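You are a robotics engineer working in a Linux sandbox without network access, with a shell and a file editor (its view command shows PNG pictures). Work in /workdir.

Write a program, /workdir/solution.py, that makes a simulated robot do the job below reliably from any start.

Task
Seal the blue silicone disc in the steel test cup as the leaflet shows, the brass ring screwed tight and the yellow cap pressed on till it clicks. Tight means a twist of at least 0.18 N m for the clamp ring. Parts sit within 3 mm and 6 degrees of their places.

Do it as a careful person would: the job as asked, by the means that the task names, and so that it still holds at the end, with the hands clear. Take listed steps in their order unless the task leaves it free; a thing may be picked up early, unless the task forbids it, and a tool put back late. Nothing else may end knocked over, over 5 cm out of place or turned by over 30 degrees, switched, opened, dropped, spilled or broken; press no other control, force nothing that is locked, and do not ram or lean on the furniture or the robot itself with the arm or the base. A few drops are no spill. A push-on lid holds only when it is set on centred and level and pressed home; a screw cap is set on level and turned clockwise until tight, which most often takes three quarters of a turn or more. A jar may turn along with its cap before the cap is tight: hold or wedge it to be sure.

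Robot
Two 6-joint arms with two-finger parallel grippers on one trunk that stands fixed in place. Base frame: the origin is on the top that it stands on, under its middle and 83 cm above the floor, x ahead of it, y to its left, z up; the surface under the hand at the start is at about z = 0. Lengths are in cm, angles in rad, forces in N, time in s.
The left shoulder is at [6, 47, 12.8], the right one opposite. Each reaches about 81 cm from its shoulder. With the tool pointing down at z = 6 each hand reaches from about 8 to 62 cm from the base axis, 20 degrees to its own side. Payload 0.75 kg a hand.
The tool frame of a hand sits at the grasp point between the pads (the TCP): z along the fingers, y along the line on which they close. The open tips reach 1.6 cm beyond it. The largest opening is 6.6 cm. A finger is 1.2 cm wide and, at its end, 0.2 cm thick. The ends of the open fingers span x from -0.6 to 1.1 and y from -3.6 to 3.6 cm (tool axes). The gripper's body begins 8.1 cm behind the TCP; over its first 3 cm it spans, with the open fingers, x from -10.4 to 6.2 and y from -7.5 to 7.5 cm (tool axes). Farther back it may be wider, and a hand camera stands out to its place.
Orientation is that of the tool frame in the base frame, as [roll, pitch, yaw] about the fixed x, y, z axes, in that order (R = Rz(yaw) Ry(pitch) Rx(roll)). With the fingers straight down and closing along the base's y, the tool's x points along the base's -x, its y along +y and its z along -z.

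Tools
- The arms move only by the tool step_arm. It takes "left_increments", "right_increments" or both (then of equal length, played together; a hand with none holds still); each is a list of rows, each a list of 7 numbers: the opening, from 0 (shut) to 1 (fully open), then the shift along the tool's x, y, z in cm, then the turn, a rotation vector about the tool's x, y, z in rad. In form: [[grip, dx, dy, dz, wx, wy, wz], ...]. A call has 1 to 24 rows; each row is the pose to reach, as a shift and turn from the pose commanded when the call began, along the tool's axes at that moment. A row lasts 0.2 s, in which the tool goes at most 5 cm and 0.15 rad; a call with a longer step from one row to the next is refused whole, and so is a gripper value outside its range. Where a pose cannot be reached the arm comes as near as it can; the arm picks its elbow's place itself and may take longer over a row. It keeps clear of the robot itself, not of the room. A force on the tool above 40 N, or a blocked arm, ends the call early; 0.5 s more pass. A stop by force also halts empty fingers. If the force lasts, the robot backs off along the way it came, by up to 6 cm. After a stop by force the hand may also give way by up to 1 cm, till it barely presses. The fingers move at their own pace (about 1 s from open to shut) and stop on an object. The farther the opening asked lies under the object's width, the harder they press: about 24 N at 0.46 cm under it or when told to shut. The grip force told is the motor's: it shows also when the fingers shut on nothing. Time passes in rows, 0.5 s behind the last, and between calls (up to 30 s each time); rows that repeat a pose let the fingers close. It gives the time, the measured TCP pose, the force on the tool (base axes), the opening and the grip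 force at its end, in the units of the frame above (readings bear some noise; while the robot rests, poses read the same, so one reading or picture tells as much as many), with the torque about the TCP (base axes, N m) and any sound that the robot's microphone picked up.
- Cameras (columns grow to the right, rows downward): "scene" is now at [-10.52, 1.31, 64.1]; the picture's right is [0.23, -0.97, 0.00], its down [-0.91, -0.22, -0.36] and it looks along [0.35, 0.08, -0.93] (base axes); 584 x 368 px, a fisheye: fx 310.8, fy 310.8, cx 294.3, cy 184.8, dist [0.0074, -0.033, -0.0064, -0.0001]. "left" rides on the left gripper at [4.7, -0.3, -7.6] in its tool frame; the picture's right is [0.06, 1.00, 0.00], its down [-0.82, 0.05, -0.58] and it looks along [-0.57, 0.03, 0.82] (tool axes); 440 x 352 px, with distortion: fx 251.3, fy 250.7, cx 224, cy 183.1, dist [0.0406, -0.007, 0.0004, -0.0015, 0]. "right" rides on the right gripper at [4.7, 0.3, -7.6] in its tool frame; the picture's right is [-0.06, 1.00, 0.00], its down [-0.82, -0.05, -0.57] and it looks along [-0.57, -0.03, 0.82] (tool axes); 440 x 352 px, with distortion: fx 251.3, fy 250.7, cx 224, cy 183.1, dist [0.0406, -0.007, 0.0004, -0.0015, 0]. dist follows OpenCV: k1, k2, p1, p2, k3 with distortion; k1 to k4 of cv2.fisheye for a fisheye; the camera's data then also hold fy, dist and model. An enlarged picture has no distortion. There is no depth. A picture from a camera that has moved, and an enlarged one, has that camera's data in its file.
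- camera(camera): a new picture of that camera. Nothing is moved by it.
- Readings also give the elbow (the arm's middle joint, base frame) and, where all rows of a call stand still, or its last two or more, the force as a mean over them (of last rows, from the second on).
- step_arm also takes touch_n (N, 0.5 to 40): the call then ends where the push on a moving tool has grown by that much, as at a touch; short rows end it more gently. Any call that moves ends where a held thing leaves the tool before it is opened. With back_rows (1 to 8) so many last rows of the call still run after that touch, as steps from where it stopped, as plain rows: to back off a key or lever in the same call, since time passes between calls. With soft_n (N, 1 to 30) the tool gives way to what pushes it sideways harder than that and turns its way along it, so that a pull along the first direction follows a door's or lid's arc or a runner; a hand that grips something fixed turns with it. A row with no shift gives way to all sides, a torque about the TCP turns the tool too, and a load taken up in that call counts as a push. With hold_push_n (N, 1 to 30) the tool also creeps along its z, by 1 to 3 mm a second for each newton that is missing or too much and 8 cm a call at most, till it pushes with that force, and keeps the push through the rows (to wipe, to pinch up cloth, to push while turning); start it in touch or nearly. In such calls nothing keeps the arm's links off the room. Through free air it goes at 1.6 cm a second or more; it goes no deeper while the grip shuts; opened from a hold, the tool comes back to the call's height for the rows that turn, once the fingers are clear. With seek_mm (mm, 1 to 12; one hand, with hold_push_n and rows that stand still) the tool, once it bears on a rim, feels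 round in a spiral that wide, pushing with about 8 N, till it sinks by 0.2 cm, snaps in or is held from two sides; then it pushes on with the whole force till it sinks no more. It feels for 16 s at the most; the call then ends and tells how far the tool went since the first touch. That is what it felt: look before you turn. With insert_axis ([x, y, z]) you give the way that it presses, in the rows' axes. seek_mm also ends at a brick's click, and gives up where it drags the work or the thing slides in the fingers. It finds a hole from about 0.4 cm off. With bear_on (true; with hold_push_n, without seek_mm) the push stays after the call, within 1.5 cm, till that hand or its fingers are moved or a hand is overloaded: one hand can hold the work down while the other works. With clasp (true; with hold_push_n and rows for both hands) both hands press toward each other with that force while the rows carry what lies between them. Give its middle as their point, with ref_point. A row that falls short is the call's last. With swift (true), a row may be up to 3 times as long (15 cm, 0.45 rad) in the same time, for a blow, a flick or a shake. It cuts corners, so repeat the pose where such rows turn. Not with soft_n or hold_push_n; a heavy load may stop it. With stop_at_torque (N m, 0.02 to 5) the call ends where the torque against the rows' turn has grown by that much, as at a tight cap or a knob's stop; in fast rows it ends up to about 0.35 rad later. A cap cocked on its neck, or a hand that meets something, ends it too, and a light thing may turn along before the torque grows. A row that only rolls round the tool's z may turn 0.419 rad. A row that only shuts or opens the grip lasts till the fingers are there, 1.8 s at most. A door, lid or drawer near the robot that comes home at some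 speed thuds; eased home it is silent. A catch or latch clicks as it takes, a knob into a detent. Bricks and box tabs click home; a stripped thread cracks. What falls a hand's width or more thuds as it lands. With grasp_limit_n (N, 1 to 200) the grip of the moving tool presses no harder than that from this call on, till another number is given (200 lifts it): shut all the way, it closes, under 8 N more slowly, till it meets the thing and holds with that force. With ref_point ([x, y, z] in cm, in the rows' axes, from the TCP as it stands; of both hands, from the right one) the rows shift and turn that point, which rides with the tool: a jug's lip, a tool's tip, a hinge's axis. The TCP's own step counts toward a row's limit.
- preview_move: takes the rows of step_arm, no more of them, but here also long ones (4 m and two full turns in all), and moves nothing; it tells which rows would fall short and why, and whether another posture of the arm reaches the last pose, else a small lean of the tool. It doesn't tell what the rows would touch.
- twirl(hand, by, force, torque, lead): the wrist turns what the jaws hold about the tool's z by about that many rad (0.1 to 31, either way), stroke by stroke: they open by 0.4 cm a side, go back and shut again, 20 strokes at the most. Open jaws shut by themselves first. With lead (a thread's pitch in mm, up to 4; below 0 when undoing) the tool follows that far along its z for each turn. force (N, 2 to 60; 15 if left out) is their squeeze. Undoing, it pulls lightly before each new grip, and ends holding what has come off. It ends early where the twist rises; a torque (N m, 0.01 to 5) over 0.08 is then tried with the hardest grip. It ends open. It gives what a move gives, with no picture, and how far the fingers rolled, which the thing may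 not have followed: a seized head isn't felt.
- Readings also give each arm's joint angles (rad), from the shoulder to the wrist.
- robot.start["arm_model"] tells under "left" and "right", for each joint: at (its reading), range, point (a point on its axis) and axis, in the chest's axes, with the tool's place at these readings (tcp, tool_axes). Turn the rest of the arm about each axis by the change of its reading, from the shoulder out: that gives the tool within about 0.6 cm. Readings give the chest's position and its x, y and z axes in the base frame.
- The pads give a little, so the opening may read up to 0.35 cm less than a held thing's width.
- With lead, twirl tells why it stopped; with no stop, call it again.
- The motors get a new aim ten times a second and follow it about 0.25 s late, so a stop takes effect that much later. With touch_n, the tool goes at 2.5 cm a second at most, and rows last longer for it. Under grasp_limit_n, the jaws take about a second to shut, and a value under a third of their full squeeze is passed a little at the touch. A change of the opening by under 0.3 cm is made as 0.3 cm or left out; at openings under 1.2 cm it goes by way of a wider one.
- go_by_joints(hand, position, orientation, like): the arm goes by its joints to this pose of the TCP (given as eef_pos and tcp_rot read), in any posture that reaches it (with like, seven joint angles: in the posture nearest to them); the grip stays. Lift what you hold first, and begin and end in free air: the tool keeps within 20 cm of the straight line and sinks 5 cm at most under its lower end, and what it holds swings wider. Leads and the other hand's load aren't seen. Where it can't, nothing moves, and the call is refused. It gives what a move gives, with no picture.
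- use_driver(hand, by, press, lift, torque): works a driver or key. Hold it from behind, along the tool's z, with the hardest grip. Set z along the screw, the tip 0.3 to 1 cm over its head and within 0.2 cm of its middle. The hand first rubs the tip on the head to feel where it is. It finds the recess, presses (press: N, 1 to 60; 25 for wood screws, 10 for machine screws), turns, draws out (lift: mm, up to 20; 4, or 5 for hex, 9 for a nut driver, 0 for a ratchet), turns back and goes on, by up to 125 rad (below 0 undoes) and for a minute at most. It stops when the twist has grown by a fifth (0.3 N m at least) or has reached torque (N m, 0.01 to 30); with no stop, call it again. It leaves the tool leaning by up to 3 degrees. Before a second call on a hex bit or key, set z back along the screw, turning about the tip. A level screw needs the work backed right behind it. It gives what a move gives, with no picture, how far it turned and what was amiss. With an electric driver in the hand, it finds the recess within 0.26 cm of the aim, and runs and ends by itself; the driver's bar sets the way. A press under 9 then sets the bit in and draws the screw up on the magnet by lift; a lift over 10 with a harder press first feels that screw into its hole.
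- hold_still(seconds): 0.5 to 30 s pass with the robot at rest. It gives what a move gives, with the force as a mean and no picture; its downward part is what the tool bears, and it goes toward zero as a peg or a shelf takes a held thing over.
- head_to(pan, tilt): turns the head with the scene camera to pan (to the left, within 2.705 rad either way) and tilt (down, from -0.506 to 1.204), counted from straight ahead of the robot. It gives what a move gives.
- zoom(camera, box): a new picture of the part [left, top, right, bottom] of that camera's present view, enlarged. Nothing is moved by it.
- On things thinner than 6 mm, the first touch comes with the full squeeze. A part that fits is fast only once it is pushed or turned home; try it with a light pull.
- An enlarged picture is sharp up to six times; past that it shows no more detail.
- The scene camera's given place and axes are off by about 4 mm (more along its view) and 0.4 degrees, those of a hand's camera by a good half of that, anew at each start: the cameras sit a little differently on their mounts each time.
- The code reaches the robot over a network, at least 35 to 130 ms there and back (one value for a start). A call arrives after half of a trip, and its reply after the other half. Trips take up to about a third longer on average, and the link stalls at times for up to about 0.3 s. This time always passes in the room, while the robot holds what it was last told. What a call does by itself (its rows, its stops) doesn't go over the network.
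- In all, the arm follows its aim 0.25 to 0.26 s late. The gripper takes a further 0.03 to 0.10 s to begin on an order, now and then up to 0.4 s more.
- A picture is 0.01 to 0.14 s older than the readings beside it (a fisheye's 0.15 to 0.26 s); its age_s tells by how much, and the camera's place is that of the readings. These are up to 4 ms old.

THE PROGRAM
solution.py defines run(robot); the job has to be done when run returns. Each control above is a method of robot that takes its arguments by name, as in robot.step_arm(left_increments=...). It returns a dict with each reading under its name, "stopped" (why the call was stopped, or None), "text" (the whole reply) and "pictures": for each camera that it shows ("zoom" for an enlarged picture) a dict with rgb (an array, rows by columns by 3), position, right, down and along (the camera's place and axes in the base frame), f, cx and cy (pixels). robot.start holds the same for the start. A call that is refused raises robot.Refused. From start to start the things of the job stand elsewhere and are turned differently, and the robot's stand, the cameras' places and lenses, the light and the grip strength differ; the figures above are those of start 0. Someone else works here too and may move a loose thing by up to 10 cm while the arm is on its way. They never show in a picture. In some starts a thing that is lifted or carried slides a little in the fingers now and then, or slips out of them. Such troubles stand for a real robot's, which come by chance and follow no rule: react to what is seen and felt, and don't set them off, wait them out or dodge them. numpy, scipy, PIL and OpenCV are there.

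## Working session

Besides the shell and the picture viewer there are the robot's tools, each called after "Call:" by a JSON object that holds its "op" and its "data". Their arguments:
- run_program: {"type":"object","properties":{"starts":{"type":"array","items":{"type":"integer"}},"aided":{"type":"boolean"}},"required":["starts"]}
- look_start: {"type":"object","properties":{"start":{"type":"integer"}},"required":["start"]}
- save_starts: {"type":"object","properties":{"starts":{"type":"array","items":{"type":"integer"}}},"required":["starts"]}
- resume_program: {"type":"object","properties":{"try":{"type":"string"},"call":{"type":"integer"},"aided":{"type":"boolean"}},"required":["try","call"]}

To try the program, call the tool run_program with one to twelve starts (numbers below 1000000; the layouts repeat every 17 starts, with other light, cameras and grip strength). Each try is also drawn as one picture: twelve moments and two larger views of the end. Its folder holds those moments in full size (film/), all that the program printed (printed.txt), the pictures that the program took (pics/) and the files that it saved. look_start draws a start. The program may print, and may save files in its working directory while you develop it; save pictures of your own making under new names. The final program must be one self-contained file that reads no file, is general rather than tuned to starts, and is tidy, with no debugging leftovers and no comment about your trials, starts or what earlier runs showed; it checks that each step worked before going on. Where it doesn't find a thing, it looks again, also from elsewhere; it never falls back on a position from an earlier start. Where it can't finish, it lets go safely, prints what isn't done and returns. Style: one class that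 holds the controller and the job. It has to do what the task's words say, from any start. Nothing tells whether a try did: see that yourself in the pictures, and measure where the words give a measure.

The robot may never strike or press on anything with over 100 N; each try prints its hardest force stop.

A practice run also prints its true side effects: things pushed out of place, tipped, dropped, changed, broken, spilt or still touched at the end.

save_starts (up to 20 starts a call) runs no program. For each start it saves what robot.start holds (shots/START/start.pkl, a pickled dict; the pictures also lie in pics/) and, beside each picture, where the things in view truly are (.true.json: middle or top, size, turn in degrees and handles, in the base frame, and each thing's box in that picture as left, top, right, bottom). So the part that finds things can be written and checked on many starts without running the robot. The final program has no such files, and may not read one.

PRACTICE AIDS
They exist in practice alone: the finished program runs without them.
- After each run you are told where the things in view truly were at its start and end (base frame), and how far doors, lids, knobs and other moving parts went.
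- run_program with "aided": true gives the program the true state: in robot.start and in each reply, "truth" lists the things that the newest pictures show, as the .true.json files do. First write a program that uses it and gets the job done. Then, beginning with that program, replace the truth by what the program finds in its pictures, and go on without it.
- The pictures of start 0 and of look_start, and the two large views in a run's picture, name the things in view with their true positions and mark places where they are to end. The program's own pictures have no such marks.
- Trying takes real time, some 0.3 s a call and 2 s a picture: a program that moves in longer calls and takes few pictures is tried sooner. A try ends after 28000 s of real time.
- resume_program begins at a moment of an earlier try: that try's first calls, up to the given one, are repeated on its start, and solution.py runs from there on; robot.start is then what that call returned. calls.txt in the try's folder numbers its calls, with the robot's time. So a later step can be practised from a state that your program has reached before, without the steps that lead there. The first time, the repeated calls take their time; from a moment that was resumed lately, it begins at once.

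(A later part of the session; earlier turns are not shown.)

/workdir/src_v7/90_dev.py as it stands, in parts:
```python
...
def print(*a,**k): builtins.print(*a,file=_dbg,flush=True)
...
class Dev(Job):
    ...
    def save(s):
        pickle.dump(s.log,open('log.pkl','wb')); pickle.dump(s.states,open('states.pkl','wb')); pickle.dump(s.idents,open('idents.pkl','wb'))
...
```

```bash
cd /workdir; sed -n 830,1242p solution.py
```

```text
        self.go(fit.centre + offset, rot, pace=0.7)
        for _ in range(4):
            if not self.settle(fit.centre + offset, allowed[1], 0.75 * allowed[2]):
                return False
            seen = self.see(name, fit.centre, -rot[:, 2], (0.15, 0.1, 0.015))[1]
            if not seen.found:
                raise RuntimeError(f"the {name} is not between the fingers")
            fit.centre, fit.normal = seen.centre, seen.normal
            if (np.abs(rot.T @ (fit.centre + offset - self.tip())) < allowed).all():
                break
        return True

    def pinch(self, part):
        """Close on a soft part with a feather grip; returns whether it is light yet sure.

        The jaws move in whole millimetres from where they rest. Opened from a squeeze and closed by as much
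        again, they press in only as far as their pads had given, which is about a seventh of that squeeze.
        """
        reached, opening = part.width, part.width - 0.1
        for attempt in range(12):
            self.jaws(max(reached, opening) + 0.4)
            reached = self.jaws(opening, rows=2)
            force = self.state[self.hand + "_finger_force"]
            if force < 1.4 * part.force and 0.4 * part.force < self.feel("finger_force") < part.force:
                return True
            chatters = force > 18.0
            opening = reached + (0.1 * (-1) ** attempt if chatters else -0.1 * (force < part.force))
        return False

    def take_raised(self, name, fit, rot):
        """Close on a part that the fingertips can reach down beside; returns the width that is held, if any."""
        part = PARTS[name]
        for _ in range(3):
            if not self.straddle(name, fit, rot):
                if part.height < 0.5 or (self.tip() - fit.centre) @ rot[:, 2] < 0.35 * part.depth:
                    return None
            if name != "gasket":
                self.jaws(0.0, part.force, rows=8)
                return part.width
            if self.pinch(part):
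                return part.width
            self.jaws(part.width + 1.1, rows=2)
            rot = rot @ turn(0.13 * UP)
        raise RuntimeError("the gasket can't be held lightly enough")

    def take_flat(self, name, fit, rot, side):
        """Close on a thin part that lies on a bare top, a gasket by its wall; returns the width held, if any."""
        width, aside = (0.5, 1.85 * side) if name == "gasket" else (PARTS[name].width, 0.0)
        self.go(fit.centre + rot @ [0.0, aside, -1.0], rot, pace=0.7)
        self.jaws(width + 1.1)
        self.go(fit.centre + rot @ [0.0, aside, -0.3], rot, pace=0.5)
        if not self.settle(fit.centre + rot @ [0.0, aside, -0.3], 0.1, 0.1):
            return None
        self.go(fit.centre + rot @ [0.0, aside, PARTS[name].height + 0.2], rot, pace=0.3)
        self.jaws(0.0, 8.0, rows=8)
        return width

    def lift(self, name, fit, width):
        """Lift what the fingers have closed on a little; returns whether it stays in them."""
        part = PARTS[name]
        place, rot = self.tool(self.hand)
        before = rot.T @ (fit.centre - place) * [1, width < part.width, 1]
        self.held = SimpleNamespace(name=name, centre=before, normal=rot.T @ fit.normal, width=width,
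                                    home=(self.tip(), rot))
        self.go(self.tip() - 0.5 * rot[:, 2], rot, pace=0.5)
        try:
            self.see_held((0.1, 0.2, 0.03))
        except RuntimeError:
            self.jaws(width + 1.1, rows=2)
            return False
        slid = self.held.centre[2] - before[2]
        if slid < 0.5 * part.depth and self.feel("finger_force") > 0.25:
            return True
        if part.height > 0.5:
            self.go(self.tip() + max(0.5 - slid, 0.0) * rot[:, 2], rot, pace=0.5)
        self.let_go(1.1)
        return False

    def pick(self, name, guess):
        """Take a part, from another side where something is in the way of a finger."""
        part, self.barred = PARTS[name], []
        for attempt in range(5):
            fit, rot = self.approach(name, guess, 4.0 if attempt == 0 else 2.5)
            flat = part.height < 0.5 and fit.centre[2] - self.offset[self.hand][2] < part.lies - 0.55
            width = None if flat else self.take_raised(name, fit, rot)
            if not width and part.height < 0.5:
                width = self.take_flat(name, fit, rot, (-1) ** attempt)
            if not width:
                self.barred.append(rot[:, 1])
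            elif self.lift(name, fit, width):
                self.barred = []
                return
            guess = fit.centre
            self.go(self.tip() - 1.5 * rot[:, 2], rot, pace=1.0)
        raise RuntimeError(f"the {name} doesn't stay in the fingers")

    def upright(self):
        """The tool's axes that hold the part level."""
        normal = DOWN @ self.held.normal
        return DOWN if normal[2] > np.cos(0.045) else tilt_to(normal).T @ DOWN

    def align(self, gap, allowed, upward=0.09):
        """Hold the part over its seat, with its underside, or else the fingertips, this far above it."""
        part = PARTS[self.held.name]
        rot = self.upright()

        def goal(gap):
            top = rot @ (self.held.centre - TIP)
            return self.seat + np.r_[-top[:2], gap if part.height < 1 else gap + part.height - top[2]]

        covering = self.held.name in ("clamp ring", "cap")
        self.carry(goal(2.2) + [0.6, 0.0, 0.0] if covering else goal(1.3), rot)
        self.see_seat(self.seat, (0.45, 0.15, 0.008))
        rot = self.upright()
        self.go(goal(gap + 0.4), rot, pace=0.8)
        for attempt in range(8):
            self.settle(goal(gap), 0.8 * allowed, upward)
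            self.see_seat(self.seat, (0.15, 0.06, 0.008), least=-1.0 if covering else 0.25)
            miss = goal(gap) - self.tip()
            place, axes = self.tool(self.hand)
            miss[:2] = (self.seat - place - axes @ self.held.centre)[:2]
            if np.hypot(*miss[:2]) < allowed * (1 + 0.15 * attempt) and abs(miss[2]) < upward + 0.01 * (2 + attempt):
                return
            rot = axes
        raise RuntimeError(f"the {self.held.name} can't be centred")

    def set_down(self, way):
        """Lower the part by this much, bear on it lightly and let it go."""
        self.go(self.tip() - way * UP, pace=0.4)
        self.press(self.hand, 3.0)
        self.press(self.hand, 0.0, rows=2)
        self.let_go(1.2)

    def let_go(self, margin=0.7):
        self.jaws(self.held.width + margin, rows=3)
        self.held = None

    # --------------------------------------------------------------- the job

    def set_cup(self):
        """Find the cup, and move it if it stands where the hands can't both work on it."""
        cup = self.find_seat()
        if cup[0] > TRUNK_ROOM and np.hypot(cup[0] - SHOULDER[0], abs(cup[1]) + SHOULDER[1]) < self.reach:
            return
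        if self.held:
            self.put_back()
            self.survey(0)
        spot = self.free_spot(cup)
        self.use("left" if cup[1] > 0 else "right")
        try:
            self.visit_seat()
            self.pick(self.seat_model()[0], self.seat)
            spot += self.offset[self.hand]
            self.travel(spot + (self.tip()[2] - self.seat[2] + 2.5) * UP)
            self.see_held()
            rot = self.upright()
            self.go(spot - rot @ (self.held.centre - TIP) - 0.3 * UP, rot, pace=0.6)
        except RuntimeError:
            if self.held:
                self.put_back()
            raise
        finally:
            self.cup, self.seat, self.tiles = None, None, []
        self.let_go(1.2)
        self.find_seat()

    def fetch(self, name):
        place = self.find_part(name)
        self.use("left" if place[1] > 0 else "right")
        if self.seat is None:
            self.visit_seat()
        self.spent.append(place)
        self.misled.append(place)
        self.trail += list(np.linspace(place, self.cup, 8))
        self.pick(name, place + self.offset[self.hand])
        self.misled = []
        self.lifted = True

    def put_back(self):
        """Set what the fingers hold down where it was taken from."""
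        tip, rot = self.held.home
        self.travel(tip + 1.5 * UP, rot)
        self.go(tip, rot, pace=0.5)
        self.let_go(1.1)

    def check_layers(self, view, dark):
        """A falling part can knock those under it out of the cup; then their steps are to be done again."""
        cup = SimpleNamespace(centre=self.seat, normal=UP)
        disc = self.colour(view, cup, 0.7, -0.7).red < 0.87
        gasket = self.colour(view, cup, 1.85, -0.8).value < dark
        layers = 1 + 2 * int(disc) + int(gasket)
        if layers < len(self.stack):
            del self.stack[layers:]
            raise RuntimeError(f"the {ORDER[layers]} has come out of the cup")

    def find_on_rim(self, view, name, brightest):
        """The fit of a part that lies askew in the cup's mouth or on its rim."""
        guesses = [(0.2 * UP, (0.6, 0.4, 0.2))] + [(shift, (0.25, 0.15, 0.06)) for shift in circle(1.1, 0.2, 6)]
        fits = [self.identify(view, name, self.seat + shift, UP, spreads) for shift, spreads in guesses]
        for fit in fits:
            fit.found &= fit.quality > 0.6 and self.colour(view, fit, 1.85).value < brightest
            fit.seated = False
        return max(fits, key=lambda fit: (fit.found, fit.quality))

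    def inspect(self, name):
        """Look at the cup: the fit of this part in or on it, and whether it lies square in its place."""
        height = FITTED[len(self.stack)] + PARTS["cup"].height - self.seat_model()[2]
        self.grip[self.hand] = 1.0
        self.travel(self.seat + (2.2 + max(height, 0.0)) * UP)
        if name in ("clamp ring", "cap"):
            part = self.see(name, self.seat + (height + 0.3) * UP, UP, (0.5, 0.3, 0.08))[1]
            part.seated = part.found and part.normal[2] > np.cos(0.06) and part.centre[2] < self.seat[2] + height + 0.9
            return part
        view, _ = self.see_seat(self.seat, (0.3, 0.1, 0.01), OUTSIDE)
        place, whole = self.seat + height * UP, view.free
        dark = 0.55 * self.colour(view, SimpleNamespace(centre=self.seat, normal=UP), 2.31).value
        brightest = dark if name == "gasket" else np.inf
        if height < 0:
            self.hide_all_but_mouth(view, self.seat)
            self.check_layers(view, dark)
        part = self.identify(view, name, place, UP, (0.08, 0.12, 0.08), HOLE if name == "gasket" else None)
        miss = part.centre - place
        part.found &= self.colour(view, part, 1.85).value < brightest
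        part.seated = (part.found and (part.quality > 0.62 or name == "capsule")
                       and np.hypot(*miss[:2]) < 0.3 and -0.35 < miss[2] < 0.15 and part.normal[2] > np.cos(0.1))
        if part.seated or part.found and part.quality > 0.75:
            return part
        view.free = whole
        above = self.find_on_rim(view, name, brightest)
        return part if part.found and part.quality > max(above.found * above.quality - 0.06, 0.62) else above

    def coax(self, name, fit):
        """Push a part that has lodged in the mouth down and one on the rim to the middle; in doubt, each in turn."""
        aside = (fit.centre - self.seat)[:2]
        way, inside = aside - fit.normal[:2], np.hypot(*aside) < (0.45, 0.7)[self.tries[len(self.stack)] % 2]
        rot = turn(-np.arctan(way[0] / way[1]) * UP) @ DOWN
        self.grip[self.hand] = (PARTS[name].width - 0.9) / STROKE if inside else 1.0
        goal = self.seat + (1.0 if inside else 0.15) * UP
        clear = np.r_[0.0 * aside if inside else 0.5 * aside, 0.0]
        self.go(self.seat + clear + 1.5 * UP, rot)
        self.go(goal + clear, rot, pace=0.5)
        self.settle(goal, 0.06, 0.08)
        if inside:
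            self.go(self.seat + max(FITTED[len(self.stack)], -0.4) * UP, rot, pace=0.3)
            self.press(self.hand, 0.0, rows=2)
        else:
            self.jaws(PARTS[name].width, 3.0, rows=6)
            self.jaws(STROKE, rows=2)
        self.go(self.seat + 1.5 * UP, rot, pace=1.0)

    def lower_capsule(self):
        """Let the capsule go inside its bore. Open fingers may jam in the cup's mouth, so they leave it drawn in."""
        width = self.held.width
        self.align(-0.7, 0.06)
        self.go(self.tip() - 0.75 * UP, pace=0.3)
        for _ in range(4):
            self.jaws(width + 0.3, rows=3)
            if self.jaws(width - 0.5, 3.0, rows=4) < width - 0.25:
                break
            self.go(self.tip() + 0.3 * UP, pace=0.3)
        self.held = None
        self.go(np.r_[self.tip()[:2], self.seat[2] + 1.0], pace=0.6)

    def drop_in(self, name):
        """Put a part into the cup; the flat ones fill its mouth, so they are let go just over it."""
        if self.held and name == "capsule":
            self.lower_capsule()
        elif self.held and name == "gasket":
            self.align(0.3, 0.05, 0.12)
            self.let_go()
        elif self.held:
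            self.align(0.15, 0.045)
            self.let_go()
        fit = self.inspect(name)
        if fit.found and not fit.seated:
            self.coax(name, fit)
            fit = self.inspect(name)
        if not fit.seated:
            raise RuntimeError(f"the {name} doesn't lie in its place")

    def take_ring(self, centre):
        """Wind the wrist back over the clamp ring and take it by its collar; returns its fit."""
        self.go(centre + 0.2 * UP, pace=0.6)
        self.roll(self.hand, -2.9)
        fit = self.see("clamp ring", centre, UP, (0.3, 0.15, 0.02))[1]
        if not fit.found:
            raise RuntimeError("the clamp ring is not on the cup")
        rot = self.tool(self.hand)[1]
        rot = tilt_to(-rot[:, 2]).T @ rot
        goal = fit.centre + rot @ [0.45, 0.0, 0.6]
        self.go(goal, rot, pace=0.5)
        self.settle(goal, 0.1, 0.15)
        self.jaws(0.0)
        return fit

    def leave_ring(self):
        """Let go of the clamp ring; returns where its top is."""
        self.press(self.hand, 0.0, rows=2)
        self.jaws(5.8)
        self.held = None
        place, rot = self.tool(self.hand)
        self.go(self.tip() + 1.0 * UP, pace=0.6)
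        return place + rot[:, 2] * (TIP[2] - 0.8)

    def measure_twist(self, running):
        """Bear down so that the table holds the cup, turn on a little and read the twist beyond the running one."""
        twists = []
        for force in (17.0, 22.0, 24.0):
            self.press(self.hand, force)
            self.roll(self.hand, min(self.joints(self.hand)[5] + 0.14, 3.04), 0.05)
            twists.append(self.state[self.hand + "_wrist_torque"][2] - running)
            if len(twists) > 1 and max(twists) > TIGHT + 0.1:
                break
        return max(twists)

    def screw_on(self, name):
        if self.held:
            self.align(0.4, 0.07)
            self.set_down(0.85)
        fit = self.inspect(name)
        if not fit.seated:
            raise RuntimeError("the clamp ring doesn't sit level on the cup")
        self.grip[self.hand] = 5.8 / STROKE
        self.take_ring(fit.centre)
        running, twists = [], []
        for _ in range(12):
            self.press(self.hand, 12.0)
            reply = self.roll(self.hand, 2.6, 0.25, stop_at_torque=0.12)
            twist = self.feel("wrist_torque")[2]
            if not reply["stopped"] and twist < min(running, default=0.15) + 0.1:
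                running.append(twist)
            else:
                twists.append(self.measure_twist(min(running, default=0.15)))
                if max(twists) > TIGHT + 0.06 / len(twists):
                    break
            self.take_ring(self.leave_ring())
        else:
            self.leave_ring()
            raise RuntimeError("the clamp ring doesn't come tight")
        top = self.leave_ring()
        self.go(top + 2.2 * UP, pace=1.0)
        self.go(top + 2.2 * UP, DOWN)
        fit = self.see(name, top, UP, (0.3, 0.15, 0.015))[1]
        if not fit.found or fit.normal[2] < np.cos(0.06) or fit.centre[2] - self.seat[2] > FITTED[5] + 0.35:
            raise RuntimeError("the clamp ring is not level and down on the cup")
        self.seat, self.cup = fit.centre, fit.centre - self.offset[self.hand]

    def press_on(self, name):
        if self.held:
            self.align(0.3, 0.08)
            self.heard = ""
            self.set_down(0.7)
        fit = self.inspect(name)
        if not fit.seated:
            raise RuntimeError("the cap doesn't sit level on the ring")
        self.jaws(1.5)
        self.go(fit.centre + 0.4 * UP, DOWN, pace=0.8)
        self.settle(fit.centre + 0.4 * UP, 0.1, 0.15)
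        self.go(fit.centre - 0.1 * UP, DOWN, pace=0.3)
        for force in (8.0, 13.0, 18.0, 22.0, 25.0, 28.0, 31.0):
            if self.clicked() or self.press(self.hand, force)["stopped"]:
                break
        self.press(self.hand, 0.0, rows=2)
        self.go(fit.centre + 1.0 * UP, pace=0.8)
        if not self.inspect(name).seated or not self.clicked():
            raise RuntimeError("the cap doesn't click home")

    def clicked(self):
        return "snap" in self.heard or "click" in self.heard

    def try_part(self, name):
        """Find out where the cup and the part are, and go on from there till the part is fitted."""
        if self.held:
            self.see_held()
        if self.cup is None:
            self.set_cup()
        if self.lifted and self.seat is None:
            self.visit_seat()
        if not self.held and not (self.lifted and self.inspect(name).found):
            self.fetch(name)
        {"clamp ring": self.screw_on, "cap": self.press_on}.get(name, self.drop_in)(name)

    def fit_part(self, name):
        """One try at the next step; a setback ends the job only when that step's tries are used up."""
        try:
            self.try_part(name)
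            self.stack.append(name)
            self.lifted = False
        except RuntimeError:
            self.tries[len(self.stack)] -= 1
            if self.tries[len(self.stack)] <= 0:
                raise
            self.tiles = []
            if self.held is None:
                self.jaws(STROKE)

    def run(self):
        try:
            while len(self.stack) < len(ORDER):
                self.fit_part(ORDER[len(self.stack)])
        except (RuntimeError, self.robot.Refused) as reason:
            print(f"Not fitted: {', '.join(ORDER[len(self.stack):])} ({reason}).")
        try:
            if self.held:
                self.put_back()
            for hand in HANDS:
                self.park(hand)
        except (RuntimeError, self.robot.Refused) as reason:
            print(f"The hands are not parked ({reason}).")


def run(robot):
    Job(robot).run()
```

```bash
cd /workdir; for s in $(seq 141 152); do d=runs/087_start$s; echo "== $s calls $(wc -l < $d/calls.txt)"; cat $d/printed.txt | head -5; done; head -30 runs/087_start141/calls.txt
```

```text
== 141 calls 412
== 142 calls 391
== 143 calls 407
== 144 calls 567
Not fitted: gasket, slip ring, clamp ring, cap (the gasket is nowhere to be seen).
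== 145 calls 372
== 146 calls 490
== 147 calls 583
== 148 calls 420
== 149 calls 369
== 150 calls 509
== 151 calls 611
== 152 calls 593
1 2.8 s step_arm
2 6.4 s step_arm
3 7.8 s head_to
4 7.8 s camera
5 7.9 s zoom
6 8.0 s zoom
7 15.1 s step_arm
8 15.2 s zoom
9 19.1 s step_arm
10 19.2 s zoom
11 22.7 s step_arm
12 22.7 s zoom
13 24.9 s step_arm
14 24.9 s zoom
15 27.0 s step_arm
16 28.5 s step_arm
17 28.5 s zoom
18 31.8 s step_arm
19 33.4 s step_arm
20 33.4 s zoom
21 34.5 s step_arm
22 35.3 s step_arm
23 36.1 s step_arm
24 37.9 s step_arm
25 41.3 s step_arm
26 43.1 s step_arm
27 45.5 s step_arm
28 45.5 s zoom
29 47.6 s step_arm
30 49.0 s step_arm
```

```bash
cd /workdir; ls runs/087_start144/pics | grep png | tr '\n' ' '; cat mont.py; cat cuppics.py
```

```text
000_left.png 000_right.png 000_scene.png 005_scene.png 006_zoom.png 007_zoom.png 010_zoom.png 012_zoom.png 015_zoom.png 017_zoom.png 019_zoom.png 023_zoom.png 033_zoom.png 045_zoom.png 056_zoom.png 061_zoom.png 070_zoom.png 074_zoom.png 076_zoom.png 079_zoom.png 089_zoom.png 099_zoom.png 107_zoom.png 112_zoom.png 116_zoom.png 118_zoom.png 120_zoom.png 124_zoom.png 133_zoom.png 145_zoom.png 155_zoom.png 159_zoom.png 163_zoom.png 165_zoom.png 167_zoom.png 177_zoom.png 186_zoom.png 189_zoom.png 194_zoom.png 197_zoom.png 202_scene.png 203_zoom.png 204_zoom.png 206_scene.png 207_zoom.png 208_zoom.png 209_zoom.png 210_zoom.png 211_zoom.png 212_zoom.png 214_scene.png 215_zoom.png 216_zoom.png 217_zoom.png 218_zoom.png 219_zoom.png 220_zoom.png 222_zoom.png 225_zoom.png 229_scene.png 230_zoom.png 231_zoom.png 232_zoom.png 233_zoom.png 234_zoom.png 235_zoom.png 237_zoom.png 240_zoom.png 245_zoom.png 249_scene.png 250_zoom.png 251_zoom.png 253_scene.png 254_zoom.png 255_zoom.png 256_zoom.png 257_zoom.png 258_zoom.png 259_zoom.png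 261_scene.png 262_zoom.png 263_zoom.png 264_zoom.png 265_zoom.png 266_zoom.png 267_zoom.png 269_zoom.png 272_zoom.png 276_scene.png 277_zoom.png 278_zoom.png 279_zoom.png 280_zoom.png 281_zoom.png 282_zoom.png 284_zoom.png 287_zoom.png 292_zoom.png 295_scene.png 296_zoom.png 297_zoom.png 299_scene.png 300_zoom.png 301_zoom.png 302_zoom.png 303_zoom.png 304_zoom.png 305_zoom.png 307_scene.png 308_zoom.png 309_zoom.png 310_zoom.png 311_zoom.png 312_zoom.png 313_zoom.png 315_zoom.png 318_zoom.png 321_scene.png 322_zoom.png 323_zoom.png 324_zoom.png 325_zoom.png 326_zoom.png 327_zoom.png 329_zoom.png 332_zoom.png 337_zoom.png 340_scene.png 341_zoom.png 342_zoom.png 344_scene.png 345_zoom.png 346_zoom.png 347_zoom.png 348_zoom.png 349_zoom.png 350_zoom.png 352_zoom.png 354_zoom.png 356_zoom.png 359_zoom.png 364_zoom.png 366_zoom.png 369_zoom.png 373_scene.png 374_zoom.png 375_zoom.png 377_scene.png 378_zoom.png 379_zoom.png 380_zoom.png 381_zoom.png 382_zoom.png 383_zoom.png 385_scene.png 386_zoom.png 387_zoom.png 388_zoom.png 389_zoom.png 390_zoom.png 391_zoom.png 393_zoom.png 396_zoom.png 399_scene.png 400_zoom.png 401_zoom.png 402_zoom.png 403_zoom.png 404_zoom.png 405_zoom.png 407_zoom.png 410_zoom.png 414_zoom.png 418_scene.png 419_zoom.png 420_zoom.png 422_scene.png 423_zoom.png 424_zoom.png 425_zoom.png 426_zoom.png 427_zoom.png 428_zoom.png 430_scene.png 431_zoom.png 432_zoom.png 433_zoom.png 434_zoom.png 435_zoom.png 436_zoom.png 438_zoom.png 441_zoom.png 444_scene.png 445_zoom.png 446_zoom.png 447_zoom.png 448_zoom.png 449_zoom.png 450_zoom.png 452_zoom.png 455_zoom.png 459_zoom.png 463_scene.png 464_zoom.png 465_zoom.png 467_scene.png 468_zoom.png 469_zoom.png 470_zoom.png 471_zoom.png 472_zoom.png 473_zoom.png 475_scene.png 476_zoom.png 477_zoom.png 478_zoom.png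 479_zoom.png 480_zoom.png 481_zoom.png 483_zoom.png 486_zoom.png 489_scene.png 490_zoom.png 491_zoom.png 492_zoom.png 493_zoom.png 494_zoom.png 495_zoom.png 497_zoom.png 500_zoom.png 504_zoom.png 508_scene.png 509_zoom.png 510_zoom.png 512_scene.png 513_zoom.png 514_zoom.png 515_zoom.png 516_zoom.png 517_zoom.png 518_zoom.png 521_zoom.png 525_zoom.png 529_scene.png 530_zoom.png 531_zoom.png 533_scene.png 534_zoom.png 535_zoom.png 536_zoom.png 537_zoom.png 538_zoom.png 539_zoom.png 541_scene.png 542_zoom.png 543_zoom.png 544_zoom.png 545_zoom.png 546_zoom.png 547_zoom.png 549_zoom.png 552_zoom.png 555_scene.png 556_zoom.png 557_zoom.png 558_zoom.png 559_zoom.png 560_zoom.png 561_zoom.png 563_zoom.png 566_zoom.png 570_zoom.png 573_scene.png 574_zoom.png 575_zoom.png 577_scene.png 578_zoom.png 579_zoom.png 580_zoom.png 581_zoom.png 582_zoom.png 583_zoom.png 585_scene.png 586_zoom.png 587_zoom.png 588_zoom.png 589_zoom.png 590_zoom.png 591_zoom.png 593_zoom.png 596_zoom.png 599_scene.png 600_zoom.png 601_zoom.png 602_zoom.png 603_zoom.png 604_zoom.png 605_zoom.png 607_zoom.png 610_zoom.png import sys
from PIL import Image, ImageDraw
def mont(files,out,cols=3,scale=1.0):
    ims=[Image.open(f).convert('RGB') for f in files]
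    ims=[i.resize((int(i.width*scale),int(i.height*scale)),Image.LANCZOS) for i in ims]
    w=max(i.width for i in ims);h=max(i.height for i in ims)
    rows=(len(ims)+cols-1)//cols
    m=Image.new('RGB',(w*min(cols,len(ims)),h*rows))
    d=ImageDraw.Draw(m)
    for k,i in enumerate(ims):
        m.paste(i,((k%cols)*w,(k//cols)*h)); d.text(((k%cols)*w+3,(k//cols)*h+3),files[k].split('/')[-1][:-4],fill=(255,0,255))
    m.save(out)
if __name__=='__main__':
    mont(sys.argv[4:],sys.argv[1],int(sys.argv[2]),float(sys.argv[3]))
"""cuppics.py RUNDIR: hand pictures taken near the cup (by camera place), as a montage list"""
import sys,glob,json,numpy as np
d=sys.argv[1]; x,y=float(sys.argv[2]),float(sys.argv[3]); out=[]
for f in sorted(glob.glob(f'runs/{d}/pics/*_zoom.json')):
    j=json.load(open(f)); p=np.array(j['position']); a=np.array(j['along'])
    if p[2]<25:
        t=p+a*(4.4-p[2])/a[2]
        if np.hypot(t[0]-x,t[1]-y)<4: out.append(f[:-4]+'png')
print(' '.join(out))
```

```bash
cd /workdir; p=runs/087_start144/pics; python3 mont.py m.png 4 0.6 $p/155_zoom.png $p/159_zoom.png $p/163_zoom.png $p/165_zoom.png $p/167_zoom.png $p/177_zoom.png $p/186_zoom.png $p/189_zoom.png $p/194_zoom.png $p/197_zoom.png $p/203_zoom.png $p/204_zoom.png; sed -n 180,200p runs/087_start144/calls.txt; python3 -c "
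from PIL import Image; print(Image.open('/workdir/m.png').size)"
```

```text
180 260.2 s zoom
181 266.6 s head_to
182 266.8 s camera
183 266.9 s zoom
184 267.1 s zoom
185 267.2 s zoom
186 267.4 s zoom
187 267.6 s zoom
188 267.9 s zoom
189 271.2 s step_arm
190 271.4 s zoom
191 274.2 s step_arm
192 277.5 s step_arm
193 277.6 s zoom
194 280.5 s step_arm
195 287.4 s head_to
196 287.6 s camera
197 287.7 s zoom
198 287.9 s zoom
199 288.1 s zoom
200 288.3 s zoom
(1400, 1050)
```

View /workdir/m.png

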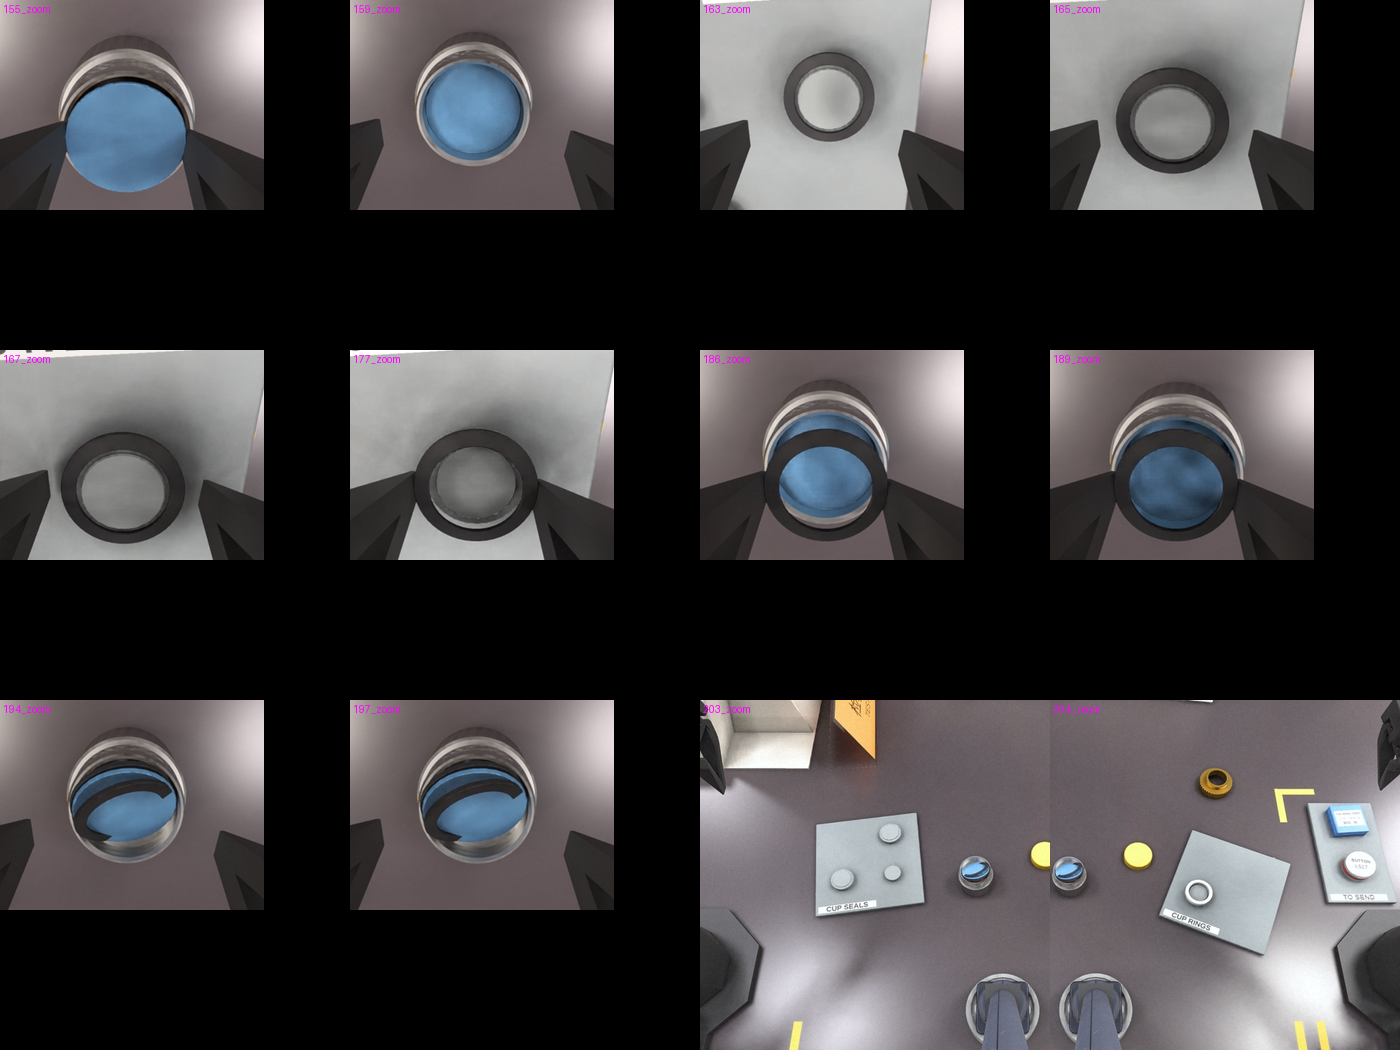

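```bash
cd /workdir; cat x8.py; cat mk.sh fin.sh; cat src/90_dev.py; cat res.py; cat ed.py; ls src; cat none.py; cat drop.py
```

```text
HS=[.55,1.2,2.2]; OFFS=[0,0,.05]; N=90
def bench(j):
    rng=np.random.default_rng(); h=j.hand
    def T():
        A=j.state.get('truth') or []; f=lambda n:sorted((np.r_[t['centre'],min(t['tilt'],180-t['tilt']),t['tilt']>90] for t in A if n in t['name']),key=lambda v:v[2])
        return f('cup')[0],f('gasket'),f('disc')
    j.quiet=1; j.see_seat(j.seat,(.3,.1,.01),OUTSIDE); j.log=j.log[-1:]; j.states={}
    j.call=lambda n,**k: Job.call(j,n,**k)
    j.jaws(2.0,rows=1); off=j.seat-T()[0][:3]-2.2*UP; j.go(j.seat+.2*UP,DOWN,pace=1); n=lod=0; deep=.72
    for k in range(N):
        c,g0,d0=T(); seat=c[:3]+2.2*UP+off; seat+=np.clip(.3*(j.seat-seat),-.25,.25)*[1,1,0]
        j.go(seat-deep*UP,DOWN,pace=.8); j.jaws(3.0,200,rows=3)
        ht=rng.choice(HS); o=rng.choice(OFFS); a=rng.uniform(0,6.3); o2=o*np.array([np.cos(a),np.sin(a),0])
        if j.state[h+'_opening']>2.8: j.jaws(2.0); deep=min(deep+.03,.9); j.go(seat,DOWN,pace=1); continue
        j.go(j.tip()+(.7+ht)*UP,pace=.8)
        for _ in range(2):
            c,g0,d0=T(); m=np.r_[(c-g0[-1])[:2],0]+o2
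            if g0[-1][2]<4.5 or np.hypot(*m[:2])<.08: break
            j.nudge(h,m,wrist=True)
        c0,g0,d0=T(); j.jaws(2.0,rows=2); c,g1,d1=T()
        valid=g0[-1][2]>4.45 and g0[-1][3]<4
        base=len(d1)==1 and abs(d1[0][2]-3.6)<.05 and d1[0][3]<2 and len(g1)==len(g0) and max(np.hypot(*(v-c)[:2]) for v in g1+d1)<.7
        ok=base and abs(g1[-1][2]-3.8)<.05
        flip=base and (g1[-1][4]!=g0[-1][4] or d1[0][4]!=d0[0][4])
        n+=valid; lod+=base and not ok
        print('DROP',int(valid),round(g0[-1][2]-4.5,1),np.hypot(*(g0[-1]-c0)[:2]).round(2),g0[-1][3],int(base),int(ok),int(flip))
        if not base or flip:
            builtins.print('EVENT',k,n,valid,c0[:2],g0[-1],'->',*g1,*d1)
            if not base: break
    builtins.print('cycles',k+1,'valid',n,'lodged',lod)
def main(j):
    while len(j.stack)<4: j.fit_part(ORDER[len(j.stack)])
    try: bench(j)
    except (RuntimeError,IndexError) as e: builtins.print('END',e)
#!/bin/bash
# mk.sh exp.py [runs/DIR call] : development build (with the controller's state of that moment for resume_program)
cd /workdir; cat src/[0-8]*.py src/90_dev.py $1 > solution.py
if [ -n "$2" ]; then python3 - "$2" "$3" <<'P'
import sys,pickle,base64
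s=open('solution.py').read(); b=pickle.load(open(sys.argv[1]+'/states.pkl','rb'))[int(sys.argv[2])]
open('solution.py','w').write(s.replace('RESUME=None','RESUME=%r'%base64.b64encode(b)))
P
fi
python3 -m py_compile solution.py
#!/bin/bash
cd /workdir; { cat src/[0-8]*.py; printf '\n\ndef run(robot):\n    Job(robot).run()\n'; } > solution.py; python3 -m py_compile solution.py; python3 -m pyflakes solution.py 2>/dev/null; awk 'length>120{print FILENAME": "FNR": "length}' solution.py; wc -l solution.py

import pickle,builtins,base64
RESUME=None
_dbg=open('dbg.txt','w')
def print(*a,**k): builtins.print(*a,file=_dbg,flush=True)
np.set_printoptions(suppress=True,precision=2,linewidth=200)
class Dev(Job):
    def __init__(s,robot):
        s.log=[]; s.n=0; s.truth={}
        s.states={}; s.idents=[]
        if RESUME:
            s.__dict__.update(pickle.loads(base64.b64decode(RESUME))); s.robot=robot; s.tiles=[]
            if 'left_eef_pos' in robot.start: s.state=robot.start
        else: super().__init__(robot)
        s.note(robot.start,'start',{})
    def note(s,r,name,kw):
        for t in r.get('truth',[]) or []: s.truth[t['name']]=t
        s.log.append(dict(n=s.n,name=name,kw=kw,cmd=dict(s.aim),r={k:v for k,v in r.items() if k!='pictures'},pics={c:{k:v for k,v in p.items() if k!='rgb'} for c,p in r.get('pictures',{}).items()}))
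    def call(s,name,**kw):
        s.states[s.n]=pickle.dumps({k:({a:b for a,b in v.items() if a!='pictures'} if k=='state' else v) for k,v in s.__dict__.items() if k not in('robot','log','states','truth','idents','tiles')})
        r=super().call(name,**kw); s.n+=1; s.note(r,name,kw)
        if r.get('stopped'): print(s.n,'STOPPED',r['stopped'])
        return r
    def save(s):
        pickle.dump(s.log,open('log.pkl','wb')); pickle.dump(s.states,open('states.pkl','wb')); pickle.dump(s.idents,open('idents.pkl','wb'))
    def tr(s,*names):
        T=next(e['r']['truth'] for e in s.log[::-1] if e['r'].get('truth')) if any(e['r'].get('truth') for e in s.log) else []
        return [(t['name'],t['centre'],t.get('yaw'),t.get('tilt')) for t in T if any(n in t['name'] for n in names)]
    def identify(s,view,name,centre,normal,spreads,edges=None):
        fit=super().identify(view,name,centre,normal,spreads,edges); p,R=s.tool(s.hand)
        print(s.n,f'{s.state["time"]:.0f}s',name,'OK' if fit.found else 'NO','q%.2f s%.2f'%(fit.quality,fit.seen),'tool',R.T@(fit.centre-p)-TIP,'tilt',np.degrees(fit.normal[:2]).round(1),'at',fit.centre,'d',fit.centre-centre)
        s.idents.append(dict(n=s.n,name=name,centre=centre,normal=normal,spreads=spreads,edges=edges,fit=fit,place=view.place,axes=view.axes,free=np.packbits(view.free),hand=s.hand))
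        im=np.clip(view.rgb,0,255).astype(np.uint8); im[view.free==0]=im[view.free==0]*0.8+[0,30,0]
        P,_=s.rims(edges or EDGES[name],view,fit.centre,fit.normal,48)
        for u,w in project(view,fit.centre+P@tilt_to(fit.normal).T): cv2.circle(im,(int(round(u)),int(round(w))),0,(255,0,0),-1)
        cv2.imwrite(f'v{s.n:03d}_{name[:4]}.jpg',im[...,::-1],[1,90])
        return fit
    def find(s,name,*a):
        c=super().find(name,*a); print(s.n,'FIND',name,c); return c
    def free_spot(s,*a):
        c=super().free_spot(*a); print(s.n,'SPOT',c); return c
    def feel(s,reading,count=3):
        v=super().feel(reading,count)
        if 'finger' in reading: print(s.n,' feel %.2f'%v)
        return v
    def jaws(s,o,f=200.,rows=1):
        r=super().jaws(o,f,rows)
        if o<4.3 and not getattr(s,'quiet',0): print(s.n,' jaws',round(o,3),f,'->',s.state[s.hand+'_opening'],s.state[s.hand+'_finger_force'])
        return r
    def settle(s,*a,**k):
        r=super().settle(*a,**k)
        if not r: print(s.n,'BLOCKED')
        return r
    def try_part(s,name):
        try: super().try_part(name)
        except RuntimeError as e: print('SETBACK',str(e)[:70],'@%d'%s.n); raise
    def inspect(s,name):
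        f=super().inspect(name); print('INSPECT',bool(f.seated),name,bool(f.found),f.centre-s.seat); return f
    def measure_twist(s,running):
        s.running=running; r=super().measure_twist(running); s.running=None; return r
    def roll(s,h,a,step=.4,**k):
        q=s.joints(h)[5]; r=super().roll(h,a,step,**k); t=s.state[h+'_wrist_torque'][2]
        if step==.05: print('CONFIRM %.2f'%(t-s.running),s.running,s.state[h+'_force'])
        if step==.25: print('STROKE %.1f %.2f'%(s.joints(h)[5]-q,t),s.state[h+'_force'])
        return r
    def press(s,h,f,rows=4,**k):
        r=super().press(h,f,rows,**k)
        if len(s.stack)==6 and f>3: print('PRESS',f,s.state[h+'_force'],s.heard)
        return r
    def fit_part(s,name):
        print(s.n,'=====',name); super().fit_part(name); print('TRUTH',s.tr('cup',name[:4]))
def run(robot):
    j=Dev(robot)
    try: main(j)
    finally: j.save()
def main(j): j.run()
"""res.py RUNNO: per start: truth heights after each step, setbacks, twist"""
import sys,glob,re,pickle,numpy as np
for run in sum([sorted(glob.glob(f'runs/{r}_start*')) or [f'runs/{r}'] for r in sys.argv[1:]],[]):
    txt=open(run+'/dbg.txt').read(); L=pickle.load(open(run+'/log.pkl','rb'))
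    # last truth of things in the cup before the clamp ring step
    m=re.search(r'^(\d+) ===== clamp',txt,re.M); inside={}
    for e in L:
        T=e['r'].get('truth') or []
        cup=[t for t in T if 'cup' in t['name']]
        if cup:
            for t in T:
                if np.hypot(*(np.array(t['centre'])-cup[0]['centre'])[:2])<.25 and t is not cup[0]:
                    inside.setdefault(t['name'].split()[-1] if 'ring' not in t['name'] else t['name'].split()[0],[]).append(t['centre'][2])
    s=' '.join('%s:%s'%(k[:4],'/'.join('%.1f'%z for z in sorted({round(z,1) for z in v if z<{'gasket':4.0,'capsule':2.2,'disc':3.9,'slip':4.35,'clamp':4.75,'cap':5.75}.get(k,9)}))) for k,v in inside.items())
    tw=[float(x) for x in re.findall(r'CONFIRM (\S+)',txt)]
    print(run[5:],s,'tw',np.round(tw,2),'n',len(L))
    sec=None
    for l in txt.split('\n'):
        if '=====' in l: sec=l.replace(' =====','')
        if re.search('DROP|SURVEY [1-9]|SETBACK (?!forced)|Not fitted|not parked|INSPECT False',l): print('     ',sec,':',l[:110])
import glob
def sub(a,b,n=1):
    hit=[f for f in sorted(glob.glob('/workdir/src/*.py')) if a in open(f).read()]
    assert len(hit)==1,(hit,a[:80]); s=open(hit[0]).read(); assert n!=1 or s.count(a)==1,('many',a[:80]); open(hit[0],'w').write(s.replace(a,b))
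def method(name,text):
    """replace a whole method of Job"""
    import re
    for f in sorted(glob.glob('/workdir/src/[0-8]*.py')):
        s=open(f).read(); m=re.search(r'(    @staticmethod\n)?    def %s\(.*?(?=\n    (def |@|# ---)|\Z)'%name,s,re.S)
        if m:
            t=text.strip('\n')+'\n' if text else ''
            s=s[:m.start()]+t+s[m.end()+(0 if text else 1):]
            if m.end()==len(m.string) and not f.endswith('40_job.py'): s=s.rstrip('\n')+'\n\n'
            open(f,'w').write(s); return
    raise KeyError(name)
00_head.py
10_motion.py
20_vision.py
25_search.py
30_skills.py
40_job.py
90_dev.py

class Dropper(Dev):
    """opens the jaws once per part somewhere on the way to the cup"""
    def __init__(s,robot):
        super().__init__(robot); s.rng=np.random.default_rng(int(abs(robot.start['left_eef_pos'][0])*1000)+SEED); s.dropped=set(); s.armed=False
    def carry(s,tip,rot):
        k=len(s.stack)
        if k in WHICH and k not in s.dropped:
            s.dropped.add(k); s.armed=True; s.togo=s.rng.uniform(0.03,1.0)*(np.hypot(*(s.tip()-tip)[:2])+4)
        try: super().carry(tip,rot)
        finally: s.armed=False
    def send(s,hand,poses,grips=None,**o):
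        if s.armed and hand==s.hand:
            p=s.aim[hand][0]
            for i,(q,_) in enumerate(poses):
                s.togo-=np.linalg.norm(q-p); p=q
                if s.togo<0:
                    s.armed=False; g=s.grip[hand]; poses=poses[:i+2]; wide=min((s.held.width+.5)/STROKE,1)
                    r=super().send(hand,poses,[g]*i+[wide]*(len(poses)-i)); super().send(hand,[s.aim[hand]]*2,[wide]*2)
                    if s.held.width<1 or s.held.name=='gasket' : super().send(hand,[s.aim[hand]]*2,[g]*2)
                    print('DROP',s.held.name,'at',s.tip(),'@%d'%s.n); raise RuntimeError('forced drop')
        return super().send(hand,poses,grips,**o)
    def survey(s,effort):
        super().survey(effort); print('SURVEY',effort,[(a[-6:],b,d) for a,b,c,d in s.tr(ORDER[len(s.stack)][:4])])
def run(robot):
    j=Dropper(robot)
    try: j.run()
    finally: j.save()
SEED=5; WHICH=range(1,7)
```

```bash
cd /workdir; p=runs/087_start144/pics; python3 - <<'E'
from PIL import Image
a=Image.open('/workdir/runs/087_start144/pics/203_zoom.png').convert('RGB'); print(a.size)
b=a.crop((170,170,520,380)).resize((1400,840),Image.LANCZOS); b.save('/workdir/m.png')
E
```

```text
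(584, 584)
```

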